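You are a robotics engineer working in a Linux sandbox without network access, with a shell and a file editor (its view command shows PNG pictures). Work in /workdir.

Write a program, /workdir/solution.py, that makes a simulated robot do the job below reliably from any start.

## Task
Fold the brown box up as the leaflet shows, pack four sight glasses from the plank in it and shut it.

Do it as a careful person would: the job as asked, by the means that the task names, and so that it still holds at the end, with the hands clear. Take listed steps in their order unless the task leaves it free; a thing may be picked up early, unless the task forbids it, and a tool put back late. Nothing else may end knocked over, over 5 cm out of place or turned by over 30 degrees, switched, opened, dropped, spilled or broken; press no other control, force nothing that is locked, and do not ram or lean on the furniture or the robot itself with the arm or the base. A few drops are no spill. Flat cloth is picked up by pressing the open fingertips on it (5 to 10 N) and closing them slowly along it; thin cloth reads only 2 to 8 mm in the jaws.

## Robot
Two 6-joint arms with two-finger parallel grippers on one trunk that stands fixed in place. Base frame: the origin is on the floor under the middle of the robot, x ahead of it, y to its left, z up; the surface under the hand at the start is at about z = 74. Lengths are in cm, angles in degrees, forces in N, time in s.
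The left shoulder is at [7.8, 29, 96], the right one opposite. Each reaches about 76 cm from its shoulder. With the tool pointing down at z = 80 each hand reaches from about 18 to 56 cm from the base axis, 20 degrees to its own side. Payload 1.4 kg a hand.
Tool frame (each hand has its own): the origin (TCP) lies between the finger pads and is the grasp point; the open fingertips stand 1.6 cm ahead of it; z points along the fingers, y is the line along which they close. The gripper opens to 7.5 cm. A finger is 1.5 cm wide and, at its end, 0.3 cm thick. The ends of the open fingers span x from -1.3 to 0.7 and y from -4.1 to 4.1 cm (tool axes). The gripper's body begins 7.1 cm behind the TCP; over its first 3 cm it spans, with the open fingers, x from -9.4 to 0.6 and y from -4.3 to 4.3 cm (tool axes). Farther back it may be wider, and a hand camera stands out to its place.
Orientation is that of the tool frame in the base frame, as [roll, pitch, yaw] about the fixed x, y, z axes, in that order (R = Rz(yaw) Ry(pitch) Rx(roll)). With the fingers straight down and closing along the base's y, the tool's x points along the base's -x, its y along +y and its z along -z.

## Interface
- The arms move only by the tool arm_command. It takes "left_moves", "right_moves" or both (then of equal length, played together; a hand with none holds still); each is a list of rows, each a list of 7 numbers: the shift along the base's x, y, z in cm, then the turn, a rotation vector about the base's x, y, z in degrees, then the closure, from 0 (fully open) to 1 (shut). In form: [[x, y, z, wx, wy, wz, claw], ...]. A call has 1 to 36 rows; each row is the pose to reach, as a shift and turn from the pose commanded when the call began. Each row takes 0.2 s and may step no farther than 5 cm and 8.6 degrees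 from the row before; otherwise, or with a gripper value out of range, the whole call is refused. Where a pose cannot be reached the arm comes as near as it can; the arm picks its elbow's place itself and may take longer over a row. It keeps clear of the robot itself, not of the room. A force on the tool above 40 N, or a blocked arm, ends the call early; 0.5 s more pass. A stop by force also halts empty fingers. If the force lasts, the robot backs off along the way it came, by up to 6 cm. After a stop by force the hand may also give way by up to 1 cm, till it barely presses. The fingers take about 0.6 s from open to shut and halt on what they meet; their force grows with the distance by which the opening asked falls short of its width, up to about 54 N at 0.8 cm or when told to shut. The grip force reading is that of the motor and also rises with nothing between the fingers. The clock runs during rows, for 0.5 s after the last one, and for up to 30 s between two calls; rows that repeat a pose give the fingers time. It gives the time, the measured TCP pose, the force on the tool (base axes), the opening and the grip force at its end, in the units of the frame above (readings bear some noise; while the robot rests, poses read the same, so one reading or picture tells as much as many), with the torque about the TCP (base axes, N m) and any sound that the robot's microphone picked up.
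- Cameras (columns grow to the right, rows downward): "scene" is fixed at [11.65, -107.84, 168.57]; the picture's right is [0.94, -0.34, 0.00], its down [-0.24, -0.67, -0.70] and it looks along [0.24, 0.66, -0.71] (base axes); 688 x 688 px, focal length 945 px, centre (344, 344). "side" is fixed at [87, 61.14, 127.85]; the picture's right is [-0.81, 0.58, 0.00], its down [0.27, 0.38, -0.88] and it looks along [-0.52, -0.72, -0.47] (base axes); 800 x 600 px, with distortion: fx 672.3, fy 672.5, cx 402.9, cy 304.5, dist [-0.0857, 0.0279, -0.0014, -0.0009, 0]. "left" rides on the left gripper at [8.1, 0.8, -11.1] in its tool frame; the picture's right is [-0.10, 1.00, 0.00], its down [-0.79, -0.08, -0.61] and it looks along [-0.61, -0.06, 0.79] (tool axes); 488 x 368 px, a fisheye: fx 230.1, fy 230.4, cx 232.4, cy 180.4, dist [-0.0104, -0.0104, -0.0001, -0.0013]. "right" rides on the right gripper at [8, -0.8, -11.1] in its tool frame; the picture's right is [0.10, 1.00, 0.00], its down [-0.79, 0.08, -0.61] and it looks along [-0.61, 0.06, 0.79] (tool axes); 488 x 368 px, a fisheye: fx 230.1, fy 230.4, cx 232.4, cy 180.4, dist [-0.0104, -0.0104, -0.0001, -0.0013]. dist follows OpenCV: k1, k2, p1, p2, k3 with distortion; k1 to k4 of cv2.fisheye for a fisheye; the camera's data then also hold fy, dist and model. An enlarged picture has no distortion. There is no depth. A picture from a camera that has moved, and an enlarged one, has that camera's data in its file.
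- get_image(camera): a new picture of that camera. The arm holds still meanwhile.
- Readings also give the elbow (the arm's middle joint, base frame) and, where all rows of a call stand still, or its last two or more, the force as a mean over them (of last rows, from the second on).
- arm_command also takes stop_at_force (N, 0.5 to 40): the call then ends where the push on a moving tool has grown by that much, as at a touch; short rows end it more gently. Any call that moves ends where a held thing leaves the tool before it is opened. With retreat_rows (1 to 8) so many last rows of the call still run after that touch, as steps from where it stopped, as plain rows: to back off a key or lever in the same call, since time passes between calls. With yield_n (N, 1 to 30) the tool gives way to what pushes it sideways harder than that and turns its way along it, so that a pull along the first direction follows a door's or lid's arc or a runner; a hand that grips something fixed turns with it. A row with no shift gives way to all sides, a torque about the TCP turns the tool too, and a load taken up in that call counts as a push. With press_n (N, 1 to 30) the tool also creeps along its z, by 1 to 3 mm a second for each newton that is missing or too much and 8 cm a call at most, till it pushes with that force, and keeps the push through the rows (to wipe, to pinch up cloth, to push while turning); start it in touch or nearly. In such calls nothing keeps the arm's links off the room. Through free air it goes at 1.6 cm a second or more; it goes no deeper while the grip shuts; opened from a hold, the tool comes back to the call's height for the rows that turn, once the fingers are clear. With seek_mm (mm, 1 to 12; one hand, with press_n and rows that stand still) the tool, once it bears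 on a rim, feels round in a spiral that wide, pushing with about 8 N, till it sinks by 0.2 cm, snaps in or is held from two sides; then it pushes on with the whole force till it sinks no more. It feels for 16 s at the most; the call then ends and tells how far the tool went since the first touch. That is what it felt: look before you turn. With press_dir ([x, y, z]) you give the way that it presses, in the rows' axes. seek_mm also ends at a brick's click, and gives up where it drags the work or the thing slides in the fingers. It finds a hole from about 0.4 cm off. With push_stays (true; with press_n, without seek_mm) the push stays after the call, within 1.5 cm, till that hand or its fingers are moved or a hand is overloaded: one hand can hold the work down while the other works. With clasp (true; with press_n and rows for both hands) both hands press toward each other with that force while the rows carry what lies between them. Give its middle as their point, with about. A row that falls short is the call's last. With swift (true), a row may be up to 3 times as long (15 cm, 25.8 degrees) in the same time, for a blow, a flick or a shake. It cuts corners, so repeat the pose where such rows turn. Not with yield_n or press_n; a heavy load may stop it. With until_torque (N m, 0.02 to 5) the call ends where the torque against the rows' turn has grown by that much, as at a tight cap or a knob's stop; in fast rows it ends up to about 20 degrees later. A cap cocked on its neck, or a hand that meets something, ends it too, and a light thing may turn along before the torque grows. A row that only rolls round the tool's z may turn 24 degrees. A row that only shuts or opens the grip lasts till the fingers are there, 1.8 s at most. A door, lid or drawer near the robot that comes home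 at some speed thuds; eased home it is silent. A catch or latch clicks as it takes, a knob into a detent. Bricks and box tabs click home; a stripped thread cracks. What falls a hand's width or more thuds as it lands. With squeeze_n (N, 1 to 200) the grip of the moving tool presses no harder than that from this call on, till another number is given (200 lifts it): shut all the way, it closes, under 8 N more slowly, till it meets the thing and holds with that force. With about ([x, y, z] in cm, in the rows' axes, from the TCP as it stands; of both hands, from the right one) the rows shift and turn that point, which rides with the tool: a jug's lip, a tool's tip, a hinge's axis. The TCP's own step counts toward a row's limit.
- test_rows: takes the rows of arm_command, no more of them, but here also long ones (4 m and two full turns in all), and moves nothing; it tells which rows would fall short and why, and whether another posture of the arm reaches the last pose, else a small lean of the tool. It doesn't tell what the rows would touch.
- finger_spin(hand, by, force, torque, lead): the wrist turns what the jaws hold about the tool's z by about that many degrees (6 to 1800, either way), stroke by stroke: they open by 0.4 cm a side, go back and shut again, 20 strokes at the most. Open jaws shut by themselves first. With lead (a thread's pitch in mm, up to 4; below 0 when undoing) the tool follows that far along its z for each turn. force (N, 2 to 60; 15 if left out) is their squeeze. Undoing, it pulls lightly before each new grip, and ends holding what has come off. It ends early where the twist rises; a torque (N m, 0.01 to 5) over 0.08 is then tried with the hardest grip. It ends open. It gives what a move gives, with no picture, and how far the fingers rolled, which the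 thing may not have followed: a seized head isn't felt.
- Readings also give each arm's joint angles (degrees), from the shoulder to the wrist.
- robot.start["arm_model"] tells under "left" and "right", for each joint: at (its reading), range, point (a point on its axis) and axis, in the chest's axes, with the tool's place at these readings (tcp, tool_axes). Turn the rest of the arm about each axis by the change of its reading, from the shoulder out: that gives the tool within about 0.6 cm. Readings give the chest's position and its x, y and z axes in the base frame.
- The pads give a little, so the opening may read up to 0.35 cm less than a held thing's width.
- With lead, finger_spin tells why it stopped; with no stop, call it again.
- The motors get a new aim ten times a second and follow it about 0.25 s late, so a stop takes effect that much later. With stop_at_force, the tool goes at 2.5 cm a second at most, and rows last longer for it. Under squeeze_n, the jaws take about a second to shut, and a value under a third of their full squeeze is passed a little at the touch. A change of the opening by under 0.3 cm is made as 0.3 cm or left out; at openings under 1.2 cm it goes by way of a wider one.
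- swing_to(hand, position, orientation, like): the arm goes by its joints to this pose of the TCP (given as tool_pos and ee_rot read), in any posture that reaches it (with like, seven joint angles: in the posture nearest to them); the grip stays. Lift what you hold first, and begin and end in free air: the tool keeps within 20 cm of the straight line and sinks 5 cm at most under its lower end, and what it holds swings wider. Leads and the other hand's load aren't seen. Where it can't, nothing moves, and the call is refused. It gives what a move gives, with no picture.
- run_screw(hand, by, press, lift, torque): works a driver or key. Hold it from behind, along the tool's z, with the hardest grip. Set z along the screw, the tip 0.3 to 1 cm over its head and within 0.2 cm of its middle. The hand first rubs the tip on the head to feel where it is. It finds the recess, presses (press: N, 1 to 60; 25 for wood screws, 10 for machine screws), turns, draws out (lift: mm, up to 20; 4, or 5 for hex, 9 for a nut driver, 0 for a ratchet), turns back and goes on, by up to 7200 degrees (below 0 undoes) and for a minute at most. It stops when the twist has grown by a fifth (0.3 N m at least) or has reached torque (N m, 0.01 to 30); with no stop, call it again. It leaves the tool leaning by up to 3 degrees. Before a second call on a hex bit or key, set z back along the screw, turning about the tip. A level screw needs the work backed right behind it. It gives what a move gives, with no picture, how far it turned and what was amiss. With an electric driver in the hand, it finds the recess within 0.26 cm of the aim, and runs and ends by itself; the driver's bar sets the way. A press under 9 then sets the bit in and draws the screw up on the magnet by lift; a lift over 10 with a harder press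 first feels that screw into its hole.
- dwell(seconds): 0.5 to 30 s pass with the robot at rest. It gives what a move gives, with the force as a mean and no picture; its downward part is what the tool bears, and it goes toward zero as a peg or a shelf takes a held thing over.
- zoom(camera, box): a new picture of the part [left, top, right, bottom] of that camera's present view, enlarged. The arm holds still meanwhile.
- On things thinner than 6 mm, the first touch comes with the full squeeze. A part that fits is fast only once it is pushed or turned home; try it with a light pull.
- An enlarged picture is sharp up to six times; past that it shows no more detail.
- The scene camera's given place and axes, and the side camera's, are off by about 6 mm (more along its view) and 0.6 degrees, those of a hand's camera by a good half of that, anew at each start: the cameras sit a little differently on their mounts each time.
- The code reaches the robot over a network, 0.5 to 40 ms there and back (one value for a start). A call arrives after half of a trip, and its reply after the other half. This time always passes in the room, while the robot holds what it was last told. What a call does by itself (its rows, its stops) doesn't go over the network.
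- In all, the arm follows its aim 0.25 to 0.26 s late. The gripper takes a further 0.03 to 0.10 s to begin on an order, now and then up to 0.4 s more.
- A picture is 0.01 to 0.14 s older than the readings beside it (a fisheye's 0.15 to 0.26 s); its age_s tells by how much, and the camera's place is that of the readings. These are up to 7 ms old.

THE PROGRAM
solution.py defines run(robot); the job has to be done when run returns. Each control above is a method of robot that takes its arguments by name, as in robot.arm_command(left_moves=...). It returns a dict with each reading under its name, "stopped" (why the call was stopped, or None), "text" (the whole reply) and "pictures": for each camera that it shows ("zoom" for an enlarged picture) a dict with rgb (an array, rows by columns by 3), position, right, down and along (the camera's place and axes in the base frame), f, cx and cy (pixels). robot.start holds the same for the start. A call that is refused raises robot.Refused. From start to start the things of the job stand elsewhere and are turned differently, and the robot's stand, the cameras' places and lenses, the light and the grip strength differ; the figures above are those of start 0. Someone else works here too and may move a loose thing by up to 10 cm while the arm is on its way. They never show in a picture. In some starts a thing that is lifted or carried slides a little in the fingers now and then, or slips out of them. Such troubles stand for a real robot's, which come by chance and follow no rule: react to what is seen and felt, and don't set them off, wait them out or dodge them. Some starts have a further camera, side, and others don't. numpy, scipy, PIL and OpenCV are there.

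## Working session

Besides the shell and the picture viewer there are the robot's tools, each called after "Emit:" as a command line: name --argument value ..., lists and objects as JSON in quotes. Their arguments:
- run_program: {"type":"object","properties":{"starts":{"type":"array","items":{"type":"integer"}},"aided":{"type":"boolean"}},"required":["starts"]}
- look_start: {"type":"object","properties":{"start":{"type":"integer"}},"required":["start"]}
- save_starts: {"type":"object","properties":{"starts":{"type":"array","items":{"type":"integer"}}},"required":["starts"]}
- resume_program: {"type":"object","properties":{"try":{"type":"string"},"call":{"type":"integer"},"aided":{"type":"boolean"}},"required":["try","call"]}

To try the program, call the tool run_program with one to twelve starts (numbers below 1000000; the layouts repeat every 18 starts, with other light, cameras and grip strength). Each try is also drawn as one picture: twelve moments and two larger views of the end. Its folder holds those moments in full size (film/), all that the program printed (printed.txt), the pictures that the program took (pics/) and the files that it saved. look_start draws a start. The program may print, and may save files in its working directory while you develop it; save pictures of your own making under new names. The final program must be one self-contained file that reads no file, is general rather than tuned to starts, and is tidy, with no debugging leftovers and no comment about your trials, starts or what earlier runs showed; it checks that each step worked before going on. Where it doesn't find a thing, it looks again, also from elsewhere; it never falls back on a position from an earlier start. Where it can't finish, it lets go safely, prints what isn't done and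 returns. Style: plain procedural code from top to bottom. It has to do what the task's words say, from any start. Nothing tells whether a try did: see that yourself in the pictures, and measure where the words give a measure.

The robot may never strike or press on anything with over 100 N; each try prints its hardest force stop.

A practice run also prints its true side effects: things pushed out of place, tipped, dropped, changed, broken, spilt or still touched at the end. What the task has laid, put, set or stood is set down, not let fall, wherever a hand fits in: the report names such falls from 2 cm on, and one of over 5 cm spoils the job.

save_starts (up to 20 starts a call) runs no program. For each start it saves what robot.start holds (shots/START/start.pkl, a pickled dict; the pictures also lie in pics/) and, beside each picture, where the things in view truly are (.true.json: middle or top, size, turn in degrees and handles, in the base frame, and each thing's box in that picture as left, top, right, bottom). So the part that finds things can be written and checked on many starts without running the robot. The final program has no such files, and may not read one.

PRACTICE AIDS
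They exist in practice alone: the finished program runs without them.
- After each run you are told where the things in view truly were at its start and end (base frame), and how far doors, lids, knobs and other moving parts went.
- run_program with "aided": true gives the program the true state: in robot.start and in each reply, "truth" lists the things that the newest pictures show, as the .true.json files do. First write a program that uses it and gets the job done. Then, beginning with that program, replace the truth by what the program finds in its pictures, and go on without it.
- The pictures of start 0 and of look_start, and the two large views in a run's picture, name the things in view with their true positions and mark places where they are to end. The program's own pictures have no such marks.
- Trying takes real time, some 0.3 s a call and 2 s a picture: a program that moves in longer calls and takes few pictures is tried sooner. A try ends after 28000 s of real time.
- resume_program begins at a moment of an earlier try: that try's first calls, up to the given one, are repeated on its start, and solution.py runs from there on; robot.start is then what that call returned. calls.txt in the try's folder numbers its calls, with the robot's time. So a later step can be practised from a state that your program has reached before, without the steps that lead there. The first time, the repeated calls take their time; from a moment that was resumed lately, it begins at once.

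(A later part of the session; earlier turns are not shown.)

```bash
cd /workdir; cat p6.py p7.py
```

```text
# -------------------------------------------------------------------------------------------------------- packing

PLACES = np.array([(3.3, -3.4), (-3.3, -3.4), (3.3, 3.1), (-3.3, 3.1),  # the best first
                   *product(np.arange(-4, 4.1, .5), np.arange(-4, 3.6, .5))])
GRASP_HEIGHT = .55  # of the fingertips over what a glass stands on
CARRY_HEIGHT = 5.3  # of a glass's foot over the table
CIRCLE = rot(UP, np.arange(0, 360, 10))[:, :, 0]
FINGER_EDGES = np.vstack([np.linspace((x, y, 0), (far, y, -7), 18)
                          for y in (-3.3, 3.3) for x, far in ((.6, .6), (0, -3.5), (-.8, -7.8))])


def in_box_frame(points):
    B, origin = box_frame(S.box)
    return (np.reshape(points, (-1, 3)) - origin) @ B


def off_middle(foot):
    """How far a glass stands from the middle of the box, along u or v."""
    return np.abs(in_box_frame(foot)[0, :2] + [0, .5]).max()


def glasses_in_box():
    """The glasses that stand well inside the box, and those that stand in the way of the lid's flaps."""
    watch('left', point(0, 2, 2), (110, 125, 140, 95), (65, 55), (36, 42))
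    feet = find_glasses(see(dict(back=5))[0], CARD)
    print('in box', in_box_frame(feet)[:, :2].round(1).tolist())  # dev
    return [g for g in feet if off_middle(g) < 5.1], [g for g in feet if 5.1 <= off_middle(g) < 8]


def loose_glasses(in_vain):
    """Look round the box for glasses, passing over the places where a closer look has found none."""
    for u, v in ((0, 24), (-12, 26), (12, 30), (0, 44), (0, 8), (0, -12)):
        watch('left', point(u, v, 2), (110, 125, 140, 155, 170, 95), (65, 55), (36, 42))
        feet = [g for g in find_glasses(*look('left'), PLANK_HEIGHT)
                if off_middle(g) > 9 and all(norm(g - miss) > 2 for miss in in_vain)]
        print('loose', np.round(feet, 1).tolist())  # dev
        if feet:
            return feet
    raise Trouble('there is no further glass to be seen')


def at_glass(foot, R, height=0, **more):
    """A waypoint at which the hand holds a glass that stands at this foot, or above that."""
    return dict(p=foot + (GRASP_HEIGHT + height) * UP, R=R, **more)


def way_of_carrying(foot, goal, glasses):
    """The least cramped way to carry a glass level to its place: how cramped, the hand, its turns at both ends."""
    rim = in_room(S.box, RIM, RIM_PANEL)
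    rings = [g + GLASS_HEIGHT * UP + GLASS_RADIUS * CIRCLE for g in glasses if g is not foot]
    things = cKDTree(np.vstack([rim[rim[:, 2] > TABLE + 1], *rings]))
    offsets = np.arange(-110, 111, 10)

    def best_turn(hand, lean, p):
        R = rot(UP, outward(hand, p) + offsets) @ tool(180, (0, lean))
        q = np.array([motors_for(hand, p + (GRASP_HEIGHT + height) * UP, R) for height in (0, 7)])
        body = (things.query(balls(hand, q[0], 6))[0] - BALL_RADIUS)[:, 16:].min(1)
        fingers = things.query(p + GRASP_HEIGHT * UP + FINGER_EDGES @ np.swapaxes(R, 1, 2))[0].min(1)
        shelf = [shelf_gap(tips[..., None, :] + 1.2 * FINGER_EDGES @ np.swapaxes(axes, -1, -2)).min((0, 2)) - .5
                 for tips, axes in (links(hand, q)[:2], pose_at(hand, q))]
        rooms = np.array([reach_room(hand, q).min(0) - S.retries, 2 * body, 4 * fingers - 1, np.minimum(*shelf)])
        cost = ((3.5 - rooms).clip(0) ** 2).sum(0) + np.abs(offsets) / 200
        return cost.min(), R[np.argmin(cost)]

    ways = []
    for hand, lean in product(HANDS, range(-13, 56, 5)):
        costs, turns = zip(*(best_turn(hand, lean, p) for p in (foot, goal)))
        ways.append((sum(costs) + abs(lean - 12) / 100 + 2 * (hand == 'right'), hand, *turns))
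    return min(ways, key=lambda way: way[0])


def glass_near(hand, foot):
    """The foot of the glass that the hand's camera sees nearest to a place, if there is one close by."""
    view, = look(hand)
    around = CIRCLE * (GLASS_RADIUS + .6)
    for floor in (PLANK_HEIGHT, CARD, 0):
        for g in find_glasses(view, floor):
            on_table = sample(view['table'], to_pixels(view, view['camera'], g + around)).mean() > .35
            on_card = norm(in_room(S.box, FACE, FACE_PANEL) - g).min() < 1.5
            if norm(g - foot) < 4 and floor == (CARD if on_card else 0 if on_table else PLANK_HEIGHT):
                return g
    return None


def holds_glass(hand):
    return 4.4 < opening(hand) < 5.8 and grip(hand) > 8


def close_in(hand, foot, R):
    """Hover over a glass and look from close by where its foot is; None if there is no glass."""
    for _ in range(3):
        hover(hand, at_glass(foot, R, 7, w=OPEN))
        expected, foot = foot, glass_near(hand, foot)
        if foot is None or norm(foot - expected) < 1.5:
            break
    return foot


def pick_glass(hand, foot, R):
    """Take a glass and lift it; tells whether the hand has it."""
    glass_truth(foot)  # dev
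    move(hand, at_glass(foot, R, 2.5), STILL, step=2)
    trim(hand, 2)
    move(hand, at_glass(foot, R), STILL, step=1)
    trim(hand, 1)
    move(hand, dict(w=0., n=7), squeeze_n=25)
    show('glass', hand)  # dev
    if holds_glass(hand):
        move(hand, at_glass(foot, R, TABLE + CARRY_HEIGHT - foot[2]), STILL, step=2)
        trim(hand, 1)
    return holds_glass(hand)


def set_glass(hand, place, R):
    """Carry the glass over its place in the box, look again, and set it down unless it has got lost."""
    for _ in range(3):
        goal = point(*place, CARD)
        move(hand, at_glass(goal, R, CARRY_HEIGHT - CARD), STILL, step=2.5, turn=6)
        trim(hand, 2)
        if not holds_glass(hand):
            return
        see()
        if norm(point(*place, CARD) - goal) < .8:
            move(hand, at_glass(goal, R, 1), step=1.2)
            move(hand, at_glass(goal, R), STILL, step=.4)
            show('set', hand)  # dev
            return
    raise Trouble('the box does not stay where it is')


def pack_glasses():
    in_vain = []
    for _ in range(10):
        packed, astray = glasses_in_box()
        if len(packed) >= 4:
            return
        gaps = cdist(PLACES, [(99, 99), *in_box_frame(packed)[:, :2]]).min(1)
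        place = PLACES[np.argmax(np.minimum(gaps, 2 * GLASS_RADIUS + .6))]
        feet = astray or loose_glasses(in_vain)
        ways = [(*way_of_carrying(foot, point(*place, CARD), feet + packed), foot) for foot in feet]
        _, hand, R, R_in_box, seen = min(ways, key=lambda way: max(way[0], 1) + norm(way[4] - BASE['left']) / 200)
        print('way', hand, f'{_:.1f}', fs(R[:, 2], 2), fs(seen))  # dev
        if hand == 'right':
            park('left')
        foot = close_in(hand, seen, R)
        if foot is None:
            in_vain.append(seen)
        elif pick_glass(hand, foot, R):
            set_glass(hand, place, R_in_box)
        let_go(hand, max(6.2, opening(hand)))
        if hand == 'right':
            stand_by(hand)
    raise Trouble('the four glasses are not all in the box')


# ------------------------------------------------------------------------------------------------ shutting the lid

ON_TOP = tool(165, (75, 25))  # the right tool's turn on the lid once that is nearly down


def on_lid(angle, distance, T):
    """A waypoint on the outer face of the lid, at this angle to the upright back wall."""
    return spot(0, -8.68 + distance * sind(angle) - .25 * cosd(angle),
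                4.5 + distance * cosd(angle) + .25 * sind(angle), T)


def swing_lid(angle, distance):
    """Push the lid on to an angle with the right fingertips, this far from its crease."""
    move('right', on_lid(angle, distance, tool(165, (75, max(25, 45 - angle / 4)))), step=.7)
    trim('right', 1)
    peek(f'L{angle}'), show('', 'right')  # dev
    if norm(force('right')) > 24:
        raise Trouble('the lid jams')


def raise_lid():
    """The left hand keeps the box from sliding while the right one gets under the lid and stands the back wall up."""
    stop = tool(180, (270, 50))
    stand_by('right')
    approach('left', lambda: spot(0, 12, 8, stop, w=0.), spread=dict(back=5))
    move('left', spot(0, 11, 3.6), STILL)
    trim('left')
    move('left', spot(0, 9, 3.6), step=1)
    trim('left')
    T = choose('right', lambda T: [spot(0, v, z, T, w=0.) for v, z in ((-35, 10), (-33, 2.2), (-27.5, 2.2))],
               [tool(a + 90, (a, lean)) for lean in (55, 48) for a in (60, 45, 75, 30, 90, 105)], 1.6)
    hover('right', spot(0, -35, 10, T, w=0.))
    move('right', spot(0, -33, 2.2), STILL)
    trim('right')
    move('right', spot(0, -27.5, 2.2), spot(0, -27, 6), spot(0, -23, 10), spot(0, -15, 9), step=1.5)
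    move('right', spot(0, -11, 7.5, tool(165, (75, 45))), spot(0, -9, 7.5), step=1)
    trim('right', 1)
    peek('up'), show('', 'right')  # dev
    for angle, distance in ((20, 4), (40, 5.5), (55, 7.5), (68, 9.5), (75, 10)):
        swing_lid(angle, distance)


def tuck_in():
    """The left fingers push the tuck's edge in over the front wall, and the lid is brought down behind them."""
    guide = choose('left', lambda T: [spot(0, v, 5.3, T, w=0.) for v in (11.5, 7)],
                   [tool(180, (0, side), (270, lean)) for lean in (20, 28, 36) for side in (0, 15, 30)])
    move('left', spot(0, 12, 4), spot(0, 11.8, 5.4, guide), STILL)
    trim('left')
    move('left', spot(0, 9.3, 5.4), spot(0, 8.3, 5.4, F=(0, 3, 1)), step=.5)
    move('left', spot(0, 6.9, 5.3), step=.4)
    trim('left', 1)
    peek('guided'), show('', 'left'), show('', 'right')  # dev
    swing_lid(79, 10.2)
    move_hands({'left': [spot(0, 7.4, 5.2, n=3)], 'right': [dict(on_lid(82, 10.3, ON_TOP), n=3)]})
    trim('right', 1)
    move('left', spot(0, 11, 6, F=ZERO), spot(0, 13, 8), step=1)


def press_lid():
    """Press the lid home, and hold it there while its creases settle."""
    swing_lid(85, 10.8)
    swing_lid(88, 11.3)
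    move('right', on_lid(90, 11.6, ON_TOP), step=.4)
    press('right', 12, 2)
    peek('pressed'), show('', 'right')  # dev
    wait(10)
    lift('right', 14)


def shut_lid():
    if S.box['back'] + S.box['lid'] < 160:
        raise_lid()
        tuck_in()
    else:
        approach('right', lambda: dict(on_lid(68, 10, ON_TOP), w=0.))
    press_lid()
    S.box.update({name: 90. for name in PANELS if name != 'base'}, back=88.)
    for hand in HANDS:
        stand_by(hand)
    views = see(dict(lid=12, back=2))
    if S.box['back'] + S.box['lid'] < 175.5 or credit(views, dict(S.box, tuck=10.)) > credit(views, S.box) + 15:
        raise Trouble('the lid is not shut with its tuck inside')


# -------------------------------------------------------------------------------------------------- the whole job

STEPS = (  # what is to be done, how, and the panels that a failed try may leave at any angle
    ('find the flat box', calibrate, ()),
    ('raise the side walls', raise_side_walls, ('near', 'far')),
    ('turn the ears in', turn_ears_in, tuple(EARS)),
    ('roll the front wall over and click it home', make_front, ('front', 'inner', *EARS)),
    ("fold the lid's wings and tuck", fold_lid_flaps, tuple(FLAPS)),
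    ('bend the back wall', bend_back_wall, ('back',)),
    ('pack four sight glasses', pack_glasses, ('back',)),
    ('shut the lid', shut_lid, ('back', 'lid', 'tuck')))


def withdraw():
    """Set down a glass that is being held, open both hands and lift them off the work."""
    for hand in HANDS:
        take_over(hand, S.aim[hand]['w'])
        with suppress(Trouble, S.robot.Refused):
            if holds_glass(hand):
                move(hand, dict(p=np.r_[here(hand)[:2], TABLE + GRASP_HEIGHT]), step=.4, stop_at_force=10)
            let_go(hand, min(OPEN, opening(hand) + 2))


def succeeds(step, panels):
    """Try a step a few times, with a fresh look at the box after each try that fails."""
    for S.retries in range(4):
        try:
            if S.retries and panels:
                take_stock(*panels)
            step()
            return True
        except (Trouble, S.robot.Refused) as trouble:
            print('Trouble:', trouble)
            print([f'{f.name}:{f.lineno}' for f in traceback.extract_tb(trouble.__traceback__)][1:]), peek('trouble')  # dev
            withdraw()
    return False


def run(robot):
    begin(robot)
    for i, (_, step, panels) in enumerate(STEPS):
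        if not succeeds(step, panels):
            print('Not done:', '; '.join(task for task, _, _ in STEPS[i:]))
            return
    print('The box is folded, packed and shut.')
```

```bash
cd /workdir; cat p5.py
```

```text
# ------------------------------------------------------------------------------------------- the ears and the front

EARS = {'far back ear': (1, -1), 'near back ear': (-1, -1), 'near front ear': (-1, 1), 'far front ear': (1, 1)}
EAR_IN = 66  # the least angle of an ear that has gone in


def sweep_ear(hand, name):
    """Swing an ear in with the pad of an open finger, which lifts it a little where it has to pass onto the base."""
    (s, end), w = EARS[name], 3.6
    angles = np.linspace(min(0, S.box[name]), 155 + 5 * end, 11)

    def waypoint(T, angle, up=0, off=0):
        normal = np.array([s * cosd(angle), end * sind(angle), 0])
        behind = off + 1.2 * abs(sind(angle)) + .7 * max(0, -cosd(angle))
        u, v, _ = 4.1 * np.array([-s * sind(angle), end * cosd(angle), 0]) + behind * normal
        z, push = np.interp(angle, (45, 105, 150), (1.2, 2, 1.3)), np.interp(angle, (0, 15, 155), (0, 1.5, 4))
        at = finger_toward(T, s * EX, w)
        z += max(0, 2 * T[2] @ at - .3)  # the other finger has to clear the base
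        return spot(s * 8.55 + u, end * 8.33 + v, z + up, T, push * normal, w=w, at=at)

    T = choose(hand, lambda T: [waypoint(T, angle, up, 1.5 * (angle <= 0)) for angle in angles[::5] for up in (0, 5.7)],
               [tool(90 * end - yaw, (-90 * end, lean), (90 + 90 * s, side))
                for side, yaw, lean in product((8, -4, -15), (0, 10, -10, 20), (33, 40, 26))], 3)
    print(['T', name[:8], fs(T[2, 1:], 2)])  # dev
    hover(hand, waypoint(T, angles[0], 5.7, 1.7))
    move(hand, waypoint(T, angles[0], 0, 1.9), *(waypoint(T, angle) for angle in angles), dict(n=4), step=1)
    show('ear', hand), peek('bent')  # dev
    move(hand, waypoint(T, 110), waypoint(T, 95, 5.7), step=2)
    S.box[name] = 85.


def turn_ears_in():
    """One hand holds a side wall while the other swings in the ears that are still out."""
    out = [name for name in EARS if S.box[name] < EAR_IN]
    if not out:
        return
    for hand, s, v, names in (('right', -1, 6, ('far back ear', 'near back ear')),
                              ('left', -1, -4.5, ('near front ear',)), ('left', 1, -4.5, ('far front ear',))):
        if set(names) & set(out):
            shift_box(max(39.5, S.edge + 9), -17, -3)
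            stand_by(hand)
            pinch_side(OTHER[hand], s, v, 83, (36, 29, 42, 20))
            for name in names:
                if name in out:
                    sweep_ear(hand, name)
            stand_by(hand)
            let_go(OTHER[hand])
    take_stock(*EARS)
    if min(S.box[name] for name in EARS) < EAR_IN:
        raise Trouble('an ear has not gone in')


# The way of the inner fingertip as it rolls the inner wall: v and z, the tool's lean, its opening, the force along v
# and z. A wall that has been rolled before gives sooner than the front wall, so the outer finger props that up.
FIRST_ROLL = ((6.9, 7.7, 38, 4.4, 3, 2), (5.5, 6.5, 30, 5.2, 2, 3), (5, 4.9, 22, 5.1, 1, 5), (5, 3.4, 12, 4.3, 1, 5),
              (5.5, 2.1, 3, 3.4, 1, 5), (6.3, 1.4, 0, 2.4, 1, 4))
LATER_ROLL = ((4.9, 5.4, 30, 4.6, 5, 1), (5, 3.7, 15, 4, 3, 4), *FIRST_ROLL[-2:])


def inner_wall_angle():
    return S.box['front'] + S.box['top'] + S.box['inner']


def roll_front():
    """Stand the front wall up with the left hand, and roll the inner wall over and down between the side walls."""
    hand, u = 'left', -4

    def waypoint(v, z, lean=45, w=0., Fv=0, Fz=0):
        return spot(u, v, z, tool(180, (0, side), (270, lean)), (0, Fv, Fz), w=w, at=-w / 2 * EY)

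    def arc(angle, radius, push):
        c, s = cosd(angle), sind(angle)
        return dict(waypoint(8.65 + radius * c, radius * s, 45, 0, push * s, -push * c), n=3)

    def push_on(way, behind, most):
        if not move(hand, way, step=.7, turn=4) or (here(hand) - way['p']) @ behind > most:
            show('lag', hand), peek('lag')  # dev
            move(hand, dict(p=here(hand) + 2 * (behind + UP), F=ZERO), spot(u, 18, 10))
            raise Trouble('the front wall does not give way')
        print(f"{(here(hand) - way['p']) @ behind:.1f}", end=' ')  # dev
        if S.retries: peek('on')  # dev

    shift_box(max(39.5, S.edge + 9), -17, -3)
    pinch_side('right', 1, -4, 83)
    side = choose(hand, lambda side: [spot(u, v, z, tool(180, (0, side), (270, lean)), w=0.)
                                      for v, z, lean in ((20.5, 3.9, 45), (8.3, 1.4, 0))], (34, 28, 22), 2)
    flat = dict(S.box)
    held_down = dict(p=S.aim['right']['p'], R=rot(vector(1, 0, 0), -4) @ S.aim['right']['R'], F=9 * UP, n=3)
    if inner_wall_angle() < 85:  # the box is tipped back so that a finger gets under the inner wall
        hover(hand, waypoint(21.5, 10))
        move('right', *carried('right', [tipped_back(flat, 18)]), turn=3)
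        S.box = flat
        move(hand, waypoint(20.5, 3.9))
        trim(hand)
        move(hand, waypoint(15, 3.5), step=1)
        move_hands({hand: [arc(angle, 7, 2) for angle in (34, 44, 54)], 'right': [held_down]})
        raising, rolling = (arc(66, 7.1, 3), arc(78, 7.3, 3), arc(90, 7.5, 3)), FIRST_ROLL
    else:
        hover(hand, waypoint(12, 10.5, 45, 5.2))
        move_hands({hand: [waypoint(12, 6.3, 45, 5.2)], 'right': [held_down]})
        trim(hand)
        raising, rolling = (waypoint(7.4, 6.3, 45, 5.2, 2), waypoint(5.2, 6.9, 45, 5.2, 5)), LATER_ROLL
    for way in raising:
        push_on(way, vector(0, 1, 0), 1.2)
    move('right', dict(p=held_down['p'] - vector(.2, 0, 0), R=rot(vector(0, 1, 0), -8) @ held_down['R']))
    trim(hand, 1)
    peek('90'), show('', hand), show('', 'right')  # dev
    S.box.update(front=48., top=44., inner=52.)  # as the walls spring back if they are let go
    for way in rolling:
        push_on(waypoint(*way), UP, 2.3)
    move(hand, spot(u, 8.3, 1.4, F=ZERO, w=0., at=ZERO, n=5), dict(n=3), squeeze_n=200)
    peek('shut'), show('', hand)  # dev
    for _ in range(2):
        if opening(hand) > 1.2 and here(hand)[2] < TABLE + 2.7:  # the tabs drag on the base: squeeze lower down
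            move(hand, dict(p=np.r_[here(hand)[:2], TABLE + 1], w=opening(hand) + 1.2, n=3), STILL, dict(w=0., n=7))
            peek('again'), show('', hand)  # dev
    if not holds(hand, 3 * CARD) or here(hand)[2] > TABLE + 3 or norm((here(hand) - S.aim[hand]['p'])[:2]) > 1.8:
        raise Trouble('the inner wall has not rolled over the ears')
    if D.force and not S.retries: raise Trouble('forced')  # dev
    let_go('right')
    S.box.update({name: 90. for name in EARS if 'front' in name}, front=90., top=75., inner=105., far=88., near=88.)


def tabs_home():
    return S.heard.count('click') >= 2


def click_tabs():
    """Press the front wall's ridge down while the left hand squeezes the inner wall's tabs into their slots."""
    stand_by('right')
    move('left', *carried('left', [free_place(max(39.5, S.edge + 10), -14, -5)]), step=1.5, turn=4)
    trim('left')
    for u, v, newtons in ((6.5, 7.9, 19), (6.6, 8.3, 25), (6.4, 7.7, 28)):
        see()
        T = choose('right', lambda T: [spot(u, v, z, T, w=0) for z in (4.3, 7)],
                   [tool(270, (90, lean), (180, side)) for side, lean in product((10, 18, 24), (2, 10, 18, 26))])
        hover('right', spot(u, v, 7, T, w=0.))
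        move('right', spot(u, v, 5.4))
        touch_down('right', TABLE + 4.8)
        press('right', newtons)
        for squeeze in (15, 40, 40):
            if not tabs_home():
                move('left', dict(w=1.6, n=3))
                move('left', dict(w=0., n=6), squeeze_n=squeeze)
                peek(f'sq {squeeze}'), show('', 'right')  # dev
        if tabs_home():
            move('left', dict(w=2.5, n=3))
            press('right', 23, 2)
            wait(4)
            peek('sunk'), show('', 'right')  # dev
        lift('right')
        stand_by('right')
        if tabs_home():
            return let_go('left')
    raise Trouble('the tabs of the inner wall have not clicked home')


def make_front():
    if not tabs_home():
        if S.retries and inner_wall_angle() < 40:  # an ear has stood in the front wall's way
            S.box.update({name: min(S.box[name], EAR_IN - 1) for name in EARS if 'front' in name})
            turn_ears_in()
        roll_front()
        click_tabs()
    S.box.update({name: 90. for name in EARS if 'front' in name}, front=90., top=86., inner=94., far=89., near=89.)


# ------------------------------------------------------------------------------------- the lid's wings and its tuck

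FLAPS = {  # where the fingertips take a flap in the flat drawing, how far it is rolled, the tool's camera and heading
    'far wing': (10, -25.35, 120, ((180, 90), (165, 75))),
    'near wing': (-10, -25.35, 120, ((0, 90), (345, 75), (155, 65), (140, 50))),
    'tuck': (0, -30.85, 112, ((145, 55), (135, 45)))}
CREASED, UPRIGHT = 30, 70  # the least angles that the tuck and the wings are to keep
PROPPED = dict(x=1, y=1, z=.7, psi=3, pitch=3, roll=3, back=3, lid=2)


def propped(stance):
    """The box frame for a stance: the place x, y, z of the front wall's foot, then psi and pitch."""
    B = rot(UP, stance[..., 3]) @ rot(EX, -stance[..., 4])
    return B, stance[..., :3] + TABLE * UP - 8.8 * B[..., 1]


def at_flap(name, T, angle, back=0, **more):
    """A waypoint that takes a flap by its faces, or stands back from that."""
    R, t = panel_frames(dict(S.box, **{name: angle}))[name]
    return dict(p=t + R @ ([*FLAPS[name][:2], CARD / 2] - back * T[:, 2]), R=R @ T, **more)


def best_stance(name):
    """The stance of the tray in the left hand, and the right tool's turn, that leave most room to roll a flap."""
    (B0, origin0), most = box_frame(S.box), FLAPS[name][2]
    card = (in_room(S.box, RIM[::12], RIM_PANEL[::12]) - origin0) @ B0

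    def merit(stances, T):
        B, origin = propped(stances)
        rooms = []
        for hand, waypoints in (('left', [S.aim['left']]), ('right', [at_flap(name, T, *x) for x in (
                (0, 5.5), (0, 0), (most / 2, 0), (.75 * most, 0), (most, 0), (60, 5.5))])):
            p, R = tip_poses(waypoints)
            q = motors_for(hand, origin[:, None] + (p - origin0) @ B0 @ np.swapaxes(B, 1, 2), B[:, None] @ B0.T @ R)
            rooms.append(reach_room(hand, q).min(1))
            if hand == 'left':
                body = balls(hand, q[:, 0], 1)[:, 16:, 2] - BALL_RADIUS[16:]
                rooms.append(3 * (body.min(1) - TABLE - 2.5))
        points = origin[:, None] + card @ np.swapaxes(B, 1, 2)
        beside = np.where(points[..., 2] < TABLE + 4, clearance(points), S.edge + 38 - points[..., 0])
        rooms += [4 * (beside.min(1) - .5), 1.5 * shelf_gap(points).min(1)]
        return np.min(rooms, 0)

    chance, found = np.random.default_rng(0), []
    for (camera, heading), z in product(FLAPS[name][3], (.3, 5.5)):
        T = tool(camera, (heading, 90))
        low, high = np.array([(34, -20, z, -65, 22), (54, 2 + z, z, 10, 55)])
        stances = chance.uniform(low, high, (500, 5))
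        for scatter in (.08, .04, .02):
            best = stances[np.argsort(-merit(stances, T))[:8]]
            stances = np.clip(best + scatter * (high - low) * chance.normal(size=(20, 8, 5)), low, high).reshape(-1, 5)
        room = merit(best[:1], T)[0]
        found.append((min(room, 4.5) - z / 2.5 + room / 50, best[0], T, room))
    print(name, max(found, key=lambda f: f[0])[3].round(1), max(found, key=lambda f: f[0])[1].round(0), max(found, key=lambda f: f[0])[2][:, 0].round(1))  # dev
    return max(found, key=lambda f: f[0])[1:3]


def take_stance(stance):
    """Move the tray in the left hand to a stance, with the lid well off the table on the way."""
    now = np.array([*point(0, 8.8, 0) - TABLE * UP, S.box['psi'], S.box['pitch']])
    up, over = now.copy(), stance.copy()
    up[2] = over[2] = max(now[2], stance[2], .6)
    up[4], over[4] = max(now[4], 22), max(stance[4], 22)
    move('left', *carried('left', [frame_numbers(*propped(x)) for x in (up, over, stance)]), step=2.5, turn=6)
    trim('left')


def crease_flap(name):
    """Take a flap of the raised lid by its faces and roll it about its crease."""
    hand, most = 'right', FLAPS[name][2]
    park(hand)
    stance, T = best_stance(name)
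    take_stance(stance)
    watch(hand, at_flap(name, T, 0)['p'], range(180, 300, 20), (35, 50, 20), (22, 28))
    if not holds('left', 3 * CARD):
        raise Trouble('the box has slipped out of the fingers')
    see(PROPPED, cameras=(*HANDS, 'scene'))
    hover(hand, at_flap(name, T, 0, 5.5, w=7.))
    move(hand, at_flap(name, T, 0), step=1.5)
    trim(hand)
    move(hand, dict(w=0., n=7), squeeze_n=25)
    show(name, hand)  # dev
    move(hand, *(at_flap(name, T, angle) for angle in np.linspace(0, most, 9)[1:]), turn=6)
    rolled_over = holds(hand, CARD)
    peek('rolled')  # dev
    move(hand, *(at_flap(name, T, angle) for angle in (97, 79, 61)))
    move(hand, dict(w=2.5, n=3), at_flap(name, T, 61, 5.5))
    S.box[name] = 56. * rolled_over


def crease_lid(names):
    """The left hand props the tray on its front edge, lid up, where the right hand can roll the lid's flaps."""
    place = free_place(max(38, S.edge + 11), -12, -8)
    pinch_front('left')
    try:
        for name in names * 2:
            if S.box[name] < CREASED:
                crease_flap(name)
    finally:
        park('right')
        if holds('left', 3 * CARD):
            foot = [place['x'], place['y'], 0] + 8.8 * rot(UP, place['psi'])[:, 1]
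            take_stance(np.array([*foot, place['psi'], 0]))
        S.box.update(z=0., pitch=0., roll=0., back=0., lid=0.)
        let_go('left')
    stand_by('left')


def flatten_wing(s):
    """Press a creased wing over flat on the lid, so that it springs back no farther than upright."""
    hand, name, newtons = 'right', SIDES[s] + ' wing', 22
    stand_over(s, -22)
    way = rolled(s, 10, OPEN)
    land(hand, point(s * 3.3, -22, CARD), way['R'], way['at'], 5)
    press(hand, newtons)
    for push, part in ((3, ((6.4, 19), (5.3, 30))), (0, ((4.1, 36), (3.2, 36))), (0, ((2.6, 31), (2.1, 19), (2, 5)))):
        F = keep_pressing(hand, newtons) + vector(s * push, 0, 0)
        if not move(hand, *(rolled(s, roll, w, w=w, F=F, n=2) for w, roll in part), squeeze_n=30):
            break
    wait(1.5)
    peek('held')  # dev
    move(hand, rolled(s, 30, 3, w=3., F=8 * UP, n=2), rolled(s, 30, OPEN, w=OPEN, n=4),
         dict(p=S.aim[hand]['p'] + 7 * UP, F=ZERO), squeeze_n=200)
    S.box[name] = 95.


def fold_lid_flaps():
    flat = [name for name in FLAPS if S.box[name] < CREASED]
    if flat:
        crease_lid(flat)
    for s in (-1, 1):
        if CREASED <= S.box[SIDES[s] + ' wing'] < UPRIGHT:
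            flatten_wing(s)
    take_stock(*FLAPS)
    if min(S.box['far wing'] - UPRIGHT, S.box['near wing'] - UPRIGHT, S.box['tuck'] - CREASED) < -3 * S.retries:
        raise Trouble('a flap of the lid has sprung back')
    S.box.update({'far wing': 95., 'near wing': 95., 'tuck': 55.})


def bend_back_wall():
    """Tip the tray back over its back wall, which stays raised a little afterwards."""
    if S.box['back'] < 15:
        pinch_front('right')
        flat = dict(S.box)
        for _ in range(3):
            move('right', *carried('right', [tipped_back(flat, angle) for angle in (27, 54, 80)]), turn=6)
            peek('pitched'), show('', 'right')  # dev
            jammed = opening('right') > 1.15  # on an ear, which slips in as the wall lies down again
            move('right', *carried('right', [tipped_back(flat, angle) for angle in (54, 27, 0)]), turn=7)
            if not jammed:
                break
        let_go('right')
        S.box['back'] = 24.
        take_stock('back')
    if S.box['back'] < 15:
        raise Trouble('the back wall has sprung back')
```

```bash
cd /workdir; tail -n 75 runs/105_start73/log.txt | cut -c1-200
```

```text
   r -0.16 1.41 7.65 |e -0.2 0.5 0.3 |r 2 1 -0 |F 1 -9 8 | 0.02 1.3
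== L79 #864 t1194 box 38.4 -11.7 -11 (e -0.60 -0.60 1.5) Nbe 90 lid 72
   r -0.21 1.54 7.08 |e -0.2 0.3 0.4 |r 1 1 0 |F -0 -14 23 | 0.02 1.6
Trouble: the lid jams
['shut_lid:1786', 'tuck_in:1766', 'swing_lid:1731']
== trouble #865 t1194 box 38.4 -11.7 -11 (e -0.60 -0.60 1.5)
   STOP 866 stopped in row 1 (right hand): the force on the tool passed  succeeds:1832 withdraw:1818 let_go:375
   STOP 870 stopped in row 2 (right hand): the force on the tool passed  succeeds:1826 take_stock:830 stand_by:822 watch:816 go:776
== see take_stock:832 #874 t1210 box 37.9 -11.9 -13 (e -0.09 0.90 1.0) lid 64(92) tk 116(55) Fw 32(95) Nw 92(95)
== stock #874 t1210 box 37.9 -11.9 -13 (e -0.09 0.90 1.0) lid 64(92) tk 116(56) Fw 32(95)
Trouble: the box is not to be seen as it should be
['shut_lid:1788', 'approach:1012', 'see:1901', 'see:696']
== trouble #884 t1224 box 37.6 -12.0 -13 (e 0.21 1.00 1.0) lid 74 tk 111 Fw 16
== see take_stock:832 #893 t1240 box 37.3 -12.4 -13 (e -0.03 0.88 1.4) Fbe 86(84) bk 51(50) lid 43(39) tk 73(56) Fw 33(95)
== stock #893 t1240 box 37.3 -12.4 -13 (e -0.03 0.88 1.4) tk 73(108) Fw 33(95)
== see approach:1012 #901 t1253 box 37.3 -12.4 -13 (e -0.06 0.94 0.9) tk 73(108) Fw 33(95)
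== up #918 t1273 box 37.3 -12.4 -13 (e -0.06 0.94 0.9) bk 65 lid 49
   r 0.27 -8.88 7.72 |e 0.3 0.1 0.2 |r 0 -1 -0 |F 2 -1 -0 | 0.0 38.1
== L20 #920 t1274 box 37.3 -12.4 -13 (e -0.06 0.94 0.9) bk 72
   r 0.07 -7.52 8.33 |e 0.1 0.0 -0.0 |r 0 -1 -0 |F 0 -1 -3 | 0.0 37.6
== L40 #922 t1276 box 37.3 -12.4 -13 (e -0.06 0.94 0.9) Fbe 89 bk 80 lid 53
   r 0.08 -5.43 8.82 |e 0.1 -0.1 -0.1 |r 0 -1 -0 |F -0 -0 -1 | 0.0 37.7
== L55 #925 t1278 box 37.3 -12.4 -13 (e -0.06 0.94 0.9) bk 86 lid 59
   r 0.12 -2.61 8.98 |e 0.1 0.1 -0.0 |r -0 -0 -0 |F -2 -1 1 | 0.0 37.8
== L68 #928 t1280 box 37.3 -12.3 -13 (e -0.06 0.84 0.9) bk 90 lid 68 Fw 19
   r 0.01 -0.01 8.21 |e 0.0 -0.0 -0.1 |r -0 0 -0 |F -2 -2 1 | 0.0 37.9
== L75 #930 t1281 box 37.3 -12.3 -13 (e -0.06 0.84 0.9) lid 74 Fw 10
   r -0.05 0.97 7.30 |e -0.0 0.1 -0.0 |r 0 0 0 |F -2 -3 2 | 0.0 37.8
== guided #936 t1288 box 37.3 -12.3 -13 (e -0.06 0.84 0.9) tk 112
   l 0.46 6.90 5.30 |e 0.5 0.0 -0.0 |r 0 -1 0 |F 2 1 -2 | 0.0 40.3
   r 0.01 1.03 7.32 |e 0.0 0.1 -0.0 |r 0 0 -0 |F -3 -2 4 | 0.0 37.5
== L79 #938 t1289 box 37.3 -12.2 -13 (e -0.06 0.74 0.9) lid 77 tk 120 Fw 5
   r -0.00 1.33 6.74 |e -0.0 0.0 0.0 |r 0 0 -0 |F -3 -6 4 | 0.0 37.5
== L85 #942 t1294 box 37.4 -12.1 -13 (e -0.16 0.64 0.9) lid 84 tk 95 Fw -6
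   r 0.03 2.03 5.73 |e 0.0 -0.0 0.0 |r 0 0 0 |F -2 -4 4 | 0.0 38.2
== L88 #945 t1295 box 37.4 -12.0 -13 (e -0.16 0.54 0.9) lid 87 Fw -12
   r 0.09 2.71 5.25 |e 0.1 0.1 0.1 |r 0 -0 0 |F 0 -2 2 | 0.0 37.8
== pressed #950 t1299 box 37.4 -12.0 -13 (e -0.16 0.54 0.9) lid 89 tk 91 Fw -18
   r 0.02 2.73 4.50 |e 0.0 0.0 0.0 |r 0 0 0 |F -1 -3 17 | 0.0 37.4
== see shut_lid:1793 #959 t1321 box 37.4 -12.0 -13 (e -0.08 1.11 0.2) top 81(90) lid 85(86) Fw -8(90)
Trouble: the lid is not shut with its tuck inside
['shut_lid:1795']
== trouble #960 t1321 box 37.4 -12.0 -13 (e -0.08 1.11 0.2)
== see take_stock:832 #969 t1331 box 37.4 -12.0 -13 (e -0.07 1.00 0.7) top 81(90) lid 85(67) Fw -8(90)
== stock #969 t1331 box 37.4 -12.0 -13 (e -0.07 1.00 0.7) top 81(90) lid 85(67) tk 93(104) Fw -8(90)
== see approach:1012 #977 t1343 box 37.4 -12.0 -13 (e -0.11 1.11 0.3) top 81(90) lid 85(67) tk 93(104) Fw -8(90)
== up #990 t1362 box 37.4 -12.0 -13 (e -0.11 1.11 0.3)
   r 0.06 -8.98 7.46 |e 0.1 0.0 -0.0 |r -0 0 -0 |F 1 0 -3 | 0.0 40.1
== L20 #992 t1364 box 37.4 -12.0 -13 (e -0.11 1.11 0.3)
   r -0.08 -7.50 8.38 |e -0.1 0.0 0.0 |r 0 -0 -0 |F 0 -0 -2 | 0.0 40.7
== L40 #994 t1365 box 37.4 -12.0 -13 (e -0.11 1.11 0.3)
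   r -0.05 -5.41 8.77 |e -0.1 -0.1 -0.1 |r 0 -0 -0 |F -0 -1 -2 | 0.0 39.3
== L55 #996 t1366 box 37.4 -12.0 -13 (e -0.11 1.11 0.3)
   r -0.00 -2.72 9.11 |e -0.0 -0.0 0.1 |r 0 -0 0 |F -1 -1 0 | 0.0 40.0
== L68 #998 t1368 box 37.4 -12.0 -13 (e -0.11 1.11 0.3)
   r -0.03 -0.05 8.40 |e -0.0 -0.1 0.1 |r -0 -1 -0 |F -2 -1 0 | 0.0 40.5
== L75 #1000 t1369 box 37.4 -12.0 -13 (e -0.11 1.11 0.3)
   r 0.01 0.83 7.37 |e 0.0 -0.1 0.0 |r -0 -0 0 |F -2 -2 0 | 0.0 40.7
== guided #1006 t1376 box 37.2 -12.9 -13 (e 0.09 2.01 0.3)
   l -0.08 6.75 5.27 |e -0.1 -0.1 -0.0 |r -0 -0 -0 |F -2 1 1 | 0.0 36.8
   r 0.10 0.83 7.34 |e 0.1 -0.1 0.0 |r -0 -0 -0 |F -1 -0 1 | 0.0 40.2
== L79 #1008 t1377 box 37.2 -12.9 -13 (e 0.09 2.01 0.3)
   r 0.05 1.24 6.69 |e 0.1 -0.0 -0.0 |r -0 -0 -0 |F -2 -1 0 | 0.0 39.5
== L85 #1014 t1383 box 37.2 -12.9 -13 (e 0.09 2.01 0.3) lid 88 Fw -10
   r -0.12 2.00 5.56 |e -0.1 -0.1 -0.1 |r -0 0 -0 |F -2 -3 2 | 0.0 40.3
== L88 #1016 t1384 box 37.2 -12.8 -13 (e 0.09 1.91 0.3) lid 90 tk 89 Fw -15
   r -0.07 2.60 5.05 |e -0.1 -0.0 -0.1 |r -0 0 -0 |F -2 -3 3 | 0.0 40.0
== pressed #1021 t1388 box 37.2 -12.8 -13 (e 0.09 1.91 0.3) Fw -18
   r 0.02 2.60 4.55 |e 0.1 -0.0 0.0 |r -0 -0 0 |F -0 -1 12 | 0.0 40.6
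== see shut_lid:1793 #1030 t1410 box 37.2 -12.8 -13 (e -0.07 1.14 0.4) top 81(90) lid 85(86) tk 93(90) Fw -8(90)
Trouble: the lid is not shut with its tuck inside
['shut_lid:1795']
== trouble #1031 t1410 box 37.2 -12.8 -13 (e -0.07 1.14 0.4)
TROUBLE gave up []
== end #1036 t1416 box 37.2 -12.8 -13 (e -0.07 1.14 0.4)
```

```bash
cd /workdir; grep -n -E "wing|Fw|Nw|== L|== up|pitched|stock|guided" runs/105_start73/log.txt | head -60 | cut -c1-200; grep -n -A22 "== up" runs/105_start73/log.txt | head -30 | cut -c1-170
```

```text
52:== see take_stock:832 #448 t613 box 40.9 -19.6 -7 (e -0.08 1.14 1.0)
53:== stock #448 t613 box 40.9 -19.6 -7 (e -0.08 1.14 1.0)
65:== see take_stock:832 #485 t668 box 40.0 -19.4 -6 (e -0.01 1.37 0.1) top 51(44) in 58(85)
66:== stock #485 t668 box 40.0 -19.4 -6 (e -0.01 1.37 0.1) top 51(44) in 58(85)
89:far wing 13.0 [ 50.  -3.   0. -34.  30.] [-1.  0.  0.]
91:  far wing r 9.86 -25.37 -0.61 |e -0.1 -0.0 0.1 |r -0 0 0 |F 1 -0 -1 | 0.23 27.8
92:== rolled #584 t808 box 45.4 -9.7 -36 tilt 27 Fw 116
93:near wing 8.5 [ 51.   1.   0. -10.  27.] [-0.9  0.4 -0. ]
95:  near wing r -10.14 -25.36 -0.11 |e -0.1 -0.0 0.1 |r -0 0 0 |F -2 1 1 | 0.23 26.3
96:== rolled #605 t844 box 49.7 -7.5 -10 tilt 26 tk -19 Nw 118
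98:== see crease_flap:1477 #616 t861 box 49.2 -7.5 -2 tilt 22 tk 1(0) Nw 57(56)
100:== rolled #626 t880 box 49.5 -7.1 -3 tilt 21 tk 110 Fw 58
102:== held #656 t922 box 37.6 -13.2 -9 (e -0.04 1.07 0.9) Nw 172
103:== see approach:1012 #662 t930 box 37.7 -13.2 -9 (e 0.07 1.03 0.9) Nw 96(95)
104:   STOP 676 stopped in row 4 (right hand): the force on the tool passed  succeeds:1827 fold_lid_flaps:1533 flatten_wing:1518
105:== held #678 t946 box 37.8 -13.3 -9 (e -0.03 1.13 0.9) Fw 124
106:== see take_stock:832 #684 t955 box 37.7 -13.2 -9 (e -0.05 1.19 0.7) Fw 68(95)
107:== stock #684 t955 box 37.7 -13.2 -9 (e -0.05 1.19 0.7) Fw 68(80)
111:== pitched #697 t975 box 37.7 -21.6 -11 tilt 79 Fbe 89 bk 78
113:== see take_stock:832 #705 t989 box 37.8 -13.2 -10 (e -0.08 1.22 0.9) Fbe 85(84) bk 25(25) Fw 68(95)
114:== stock #705 t989 box 37.8 -13.2 -10 (e -0.08 1.22 0.9) Fw 68(95)
116:== see glasses_in_box:1583 #709 t998 box 37.8 -13.2 -10 (e 0.20 1.22 0.6) in 93(94) Fw 68(95)
123:== see glasses_in_box:1583 #737 t1038 box 37.8 -13.3 -10 (e 0.16 1.20 0.4) Fw 68(95)
130:== see glasses_in_box:1583 #765 t1076 box 37.8 -13.3 -10 (e 0.15 1.18 0.4) Fw 68(95)
137:== see glasses_in_box:1583 #792 t1111 box 37.8 -13.3 -10 (e 0.20 1.19 0.5) Fw 68(95)
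144:== see glasses_in_box:1583 #818 t1146 box 37.8 -13.3 -10 (e 0.19 1.19 0.4) Fw 68(95)
147:== see approach:1012 #824 t1154 box 37.8 -13.3 -10 (e -0.00 1.00 0.5) Fw 68(95)
148:== up #841 t1175 box 37.9 -13.2 -10 (e -0.10 0.90 0.5) Fbe 89 bk 87 lid 5
150:== L20 #843 t1176 box 37.9 -13.2 -10 (e -0.10 0.90 0.5) bk 91 lid 14
152:== L40 #846 t1178 box 38.0 -13.0 -10 (e -0.20 0.70 0.5) lid 33
154:== L55 #849 t1180 box 38.2 -12.4 -11 (e -0.40 0.10 1.5) Fbe 105 Nbe 105 top 86 lid 44 Fw 64
156:   STOP 850 stopped in row 5 (right hand): the force on the tool passed  succeeds:1827 shut_lid:1785 raise_lid:1753 swing_lid:1727
157:== L68 #851 t1182 box 38.4 -11.9 -11 (e -0.60 -0.40 1.5) Fbe 114 Nbe 115 top 83 in 96 Fw 58
159:== L75 #854 t1184 box 38.4 -11.5 -11 (e -0.60 -0.80 1.5) Nbe 107 lid 69 Fw 14
161:== guided #861 t1192 box 38.4 -11.6 -11 (e -0.60 -0.70 1.5) Nbe 94 tk 106
164:== L79 #864 t1194 box 38.4 -11.7 -11 (e -0.60 -0.60 1.5) Nbe 90 lid 72
167:['shut_lid:1786', 'tuck_in:1766', 'swing_lid:1731']
170:   STOP 870 stopped in row 2 (right hand): the force on the tool passed  succeeds:1826 take_stock:830 stand_by:822 watch:816 go:776
171:== see take_stock:832 #874 t1210 box 37.9 -11.9 -13 (e -0.09 0.90 1.0) lid 64(92) tk 116(55) Fw 32(95) Nw 92(95)
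172:== stock #874 t1210 box 37.9 -11.9 -13 (e -0.09 0.90 1.0) lid 64(92) tk 116(56) Fw 32(95)
175:== trouble #884 t1224 box 37.6 -12.0 -13 (e 0.21 1.00 1.0) lid 74 tk 111 Fw 16
176:== see take_stock:832 #893 t1240 box 37.3 -12.4 -13 (e -0.03 0.88 1.4) Fbe 86(84) bk 51(50) lid 43(39) tk 73(56) Fw 33(95)
177:== stock #893 t1240 box 37.3 -12.4 -13 (e -0.03 0.88 1.4) tk 73(108) Fw 33(95)
178:== see approach:1012 #901 t1253 box 37.3 -12.4 -13 (e -0.06 0.94 0.9) tk 73(108) Fw 33(95)
179:== up #918 t1273 box 37.3 -12.4 -13 (e -0.06 0.94 0.9) bk 65 lid 49
181:== L20 #920 t1274 box 37.3 -12.4 -13 (e -0.06 0.94 0.9) bk 72
183:== L40 #922 t1276 box 37.3 -12.4 -13 (e -0.06 0.94 0.9) Fbe 89 bk 80 lid 53
185:== L55 #925 t1278 box 37.3 -12.4 -13 (e -0.06 0.94 0.9) bk 86 lid 59
187:== L68 #928 t1280 box 37.3 -12.3 -13 (e -0.06 0.84 0.9) bk 90 lid 68 Fw 19
189:== L75 #930 t1281 box 37.3 -12.3 -13 (e -0.06 0.84 0.9) lid 74 Fw 10
191:== guided #936 t1288 box 37.3 -12.3 -13 (e -0.06 0.84 0.9) tk 112
194:== L79 #938 t1289 box 37.3 -12.2 -13 (e -0.06 0.74 0.9) lid 77 tk 120 Fw 5
196:== L85 #942 t1294 box 37.4 -12.1 -13 (e -0.16 0.64 0.9) lid 84 tk 95 Fw -6
198:== L88 #945 t1295 box 37.4 -12.0 -13 (e -0.16 0.54 0.9) lid 87 Fw -12
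200:== pressed #950 t1299 box 37.4 -12.0 -13 (e -0.16 0.54 0.9) lid 89 tk 91 Fw -18
202:== see shut_lid:1793 #959 t1321 box 37.4 -12.0 -13 (e -0.08 1.11 0.2) top 81(90) lid 85(86) Fw -8(90)
206:== see take_stock:832 #969 t1331 box 37.4 -12.0 -13 (e -0.07 1.00 0.7) top 81(90) lid 85(67) Fw -8(90)
207:== stock #969 t1331 box 37.4 -12.0 -13 (e -0.07 1.00 0.7) top 81(90) lid 85(67) tk 93(104) Fw -8(90)
208:== see approach:1012 #977 t1343 box 37.4 -12.0 -13 (e -0.11 1.11 0.3) top 81(90) lid 85(67) tk 93(104) Fw -8(90)
209:== up #990 t1362 box 37.4 -12.0 -13 (e -0.11 1.11 0.3)
148:== up #841 t1175 box 37.9 -13.2 -10 (e -0.10 0.90 0.5) Fbe 89 bk 87 lid 5
149-   r 0.19 -8.86 7.64 |e 0.2 0.1 0.1 |r 0 -1 -0 |F -2 1 1 | 0.0 37.6
150-== L20 #843 t1176 box 37.9 -13.2 -10 (e -0.10 0.90 0.5) bk 91 lid 14
151-   r -0.02 -7.57 8.48 |e -0.0 -0.0 0.1 |r 0 -1 -0 |F -0 -3 -2 | 0.0 37.3
152-== L40 #846 t1178 box 38.0 -13.0 -10 (e -0.20 0.70 0.5) lid 33
153-   r -0.08 -5.40 8.91 |e -0.1 -0.1 0.0 |r -0 -0 -1 |F -3 -3 1 | 0.0 37.8
154-== L55 #849 t1180 box 38.2 -12.4 -11 (e -0.40 0.10 1.5) Fbe 105 Nbe 105 top 86 lid 44 Fw 64
155-   r -0.05 -2.82 9.00 |e -0.1 -0.1 -0.0 |r -1 0 -1 |F -2 -14 12 | 0.0 37.6
156-   STOP 850 stopped in row 5 (right hand): the force on the tool passed  succeeds:1827 shut_lid:1785 raise_lid:1753 swing_lid:1727
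157-== L68 #851 t1182 box 38.4 -11.9 -11 (e -0.60 -0.40 1.5) Fbe 114 Nbe 115 top 83 in 96 Fw 58
158-   r 0.04 -2.40 8.83 |e 0.0 0.0 0.0 |r 0 0 0 |F 1 -3 6 | 0.0 0.1
159-== L75 #854 t1184 box 38.4 -11.5 -11 (e -0.60 -0.80 1.5) Nbe 107 lid 69 Fw 14
160-   r -0.07 1.41 7.49 |e -0.1 0.5 0.2 |r 1 1 0 |F -1 -4 2 | 0.0 0.3
161-== guided #861 t1192 box 38.4 -11.6 -11 (e -0.60 -0.70 1.5) Nbe 94 tk 106
162-   l -0.09 8.18 4.52 |e -0.1 1.3 -0.8 |r 4 -0 -0 |F -4 16 -1 | 0.0 36.2
163-   r -0.16 1.41 7.65 |e -0.2 0.5 0.3 |r 2 1 -0 |F 1 -9 8 | 0.02 1.3
164-== L79 #864 t1194 box 38.4 -11.7 -11 (e -0.60 -0.60 1.5) Nbe 90 lid 72
165-   r -0.21 1.54 7.08 |e -0.2 0.3 0.4 |r 1 1 0 |F -0 -14 23 | 0.02 1.6
166-Trouble: the lid jams
167-['shut_lid:1786', 'tuck_in:1766', 'swing_lid:1731']
168-== trouble #865 t1194 box 38.4 -11.7 -11 (e -0.60 -0.60 1.5)
169-   STOP 866 stopped in row 1 (right hand): the force on the tool passed  succeeds:1832 withdraw:1818 let_go:375
170-   STOP 870 stopped in row 2 (right hand): the force on the tool passed  succeeds:1826 take_stock:830 stand_by:822 watch:816 go:776
--
179:== up #918 t1273 box 37.3 -12.4 -13 (e -0.06 0.94 0.9) bk 65 lid 49
180-   r 0.27 -8.88 7.72 |e 0.3 0.1 0.2 |r 0 -1 -0 |F 2 -1 -0 | 0.0 38.1
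181-== L20 #920 t1274 box 37.3 -12.4 -13 (e -0.06 0.94 0.9) bk 72
182-   r 0.07 -7.52 8.33 |e 0.1 0.0 -0.0 |r 0 -1 -0 |F 0 -1 -3 | 0.0 37.6
183-== L40 #922 t1276 box 37.3 -12.4 -13 (e -0.06 0.94 0.9) Fbe 89 bk 80 lid 53
184-   r 0.08 -5.43 8.82 |e 0.1 -0.1 -0.1 |r 0 -1 -0 |F -0 -0 -1 | 0.0 37.7
```

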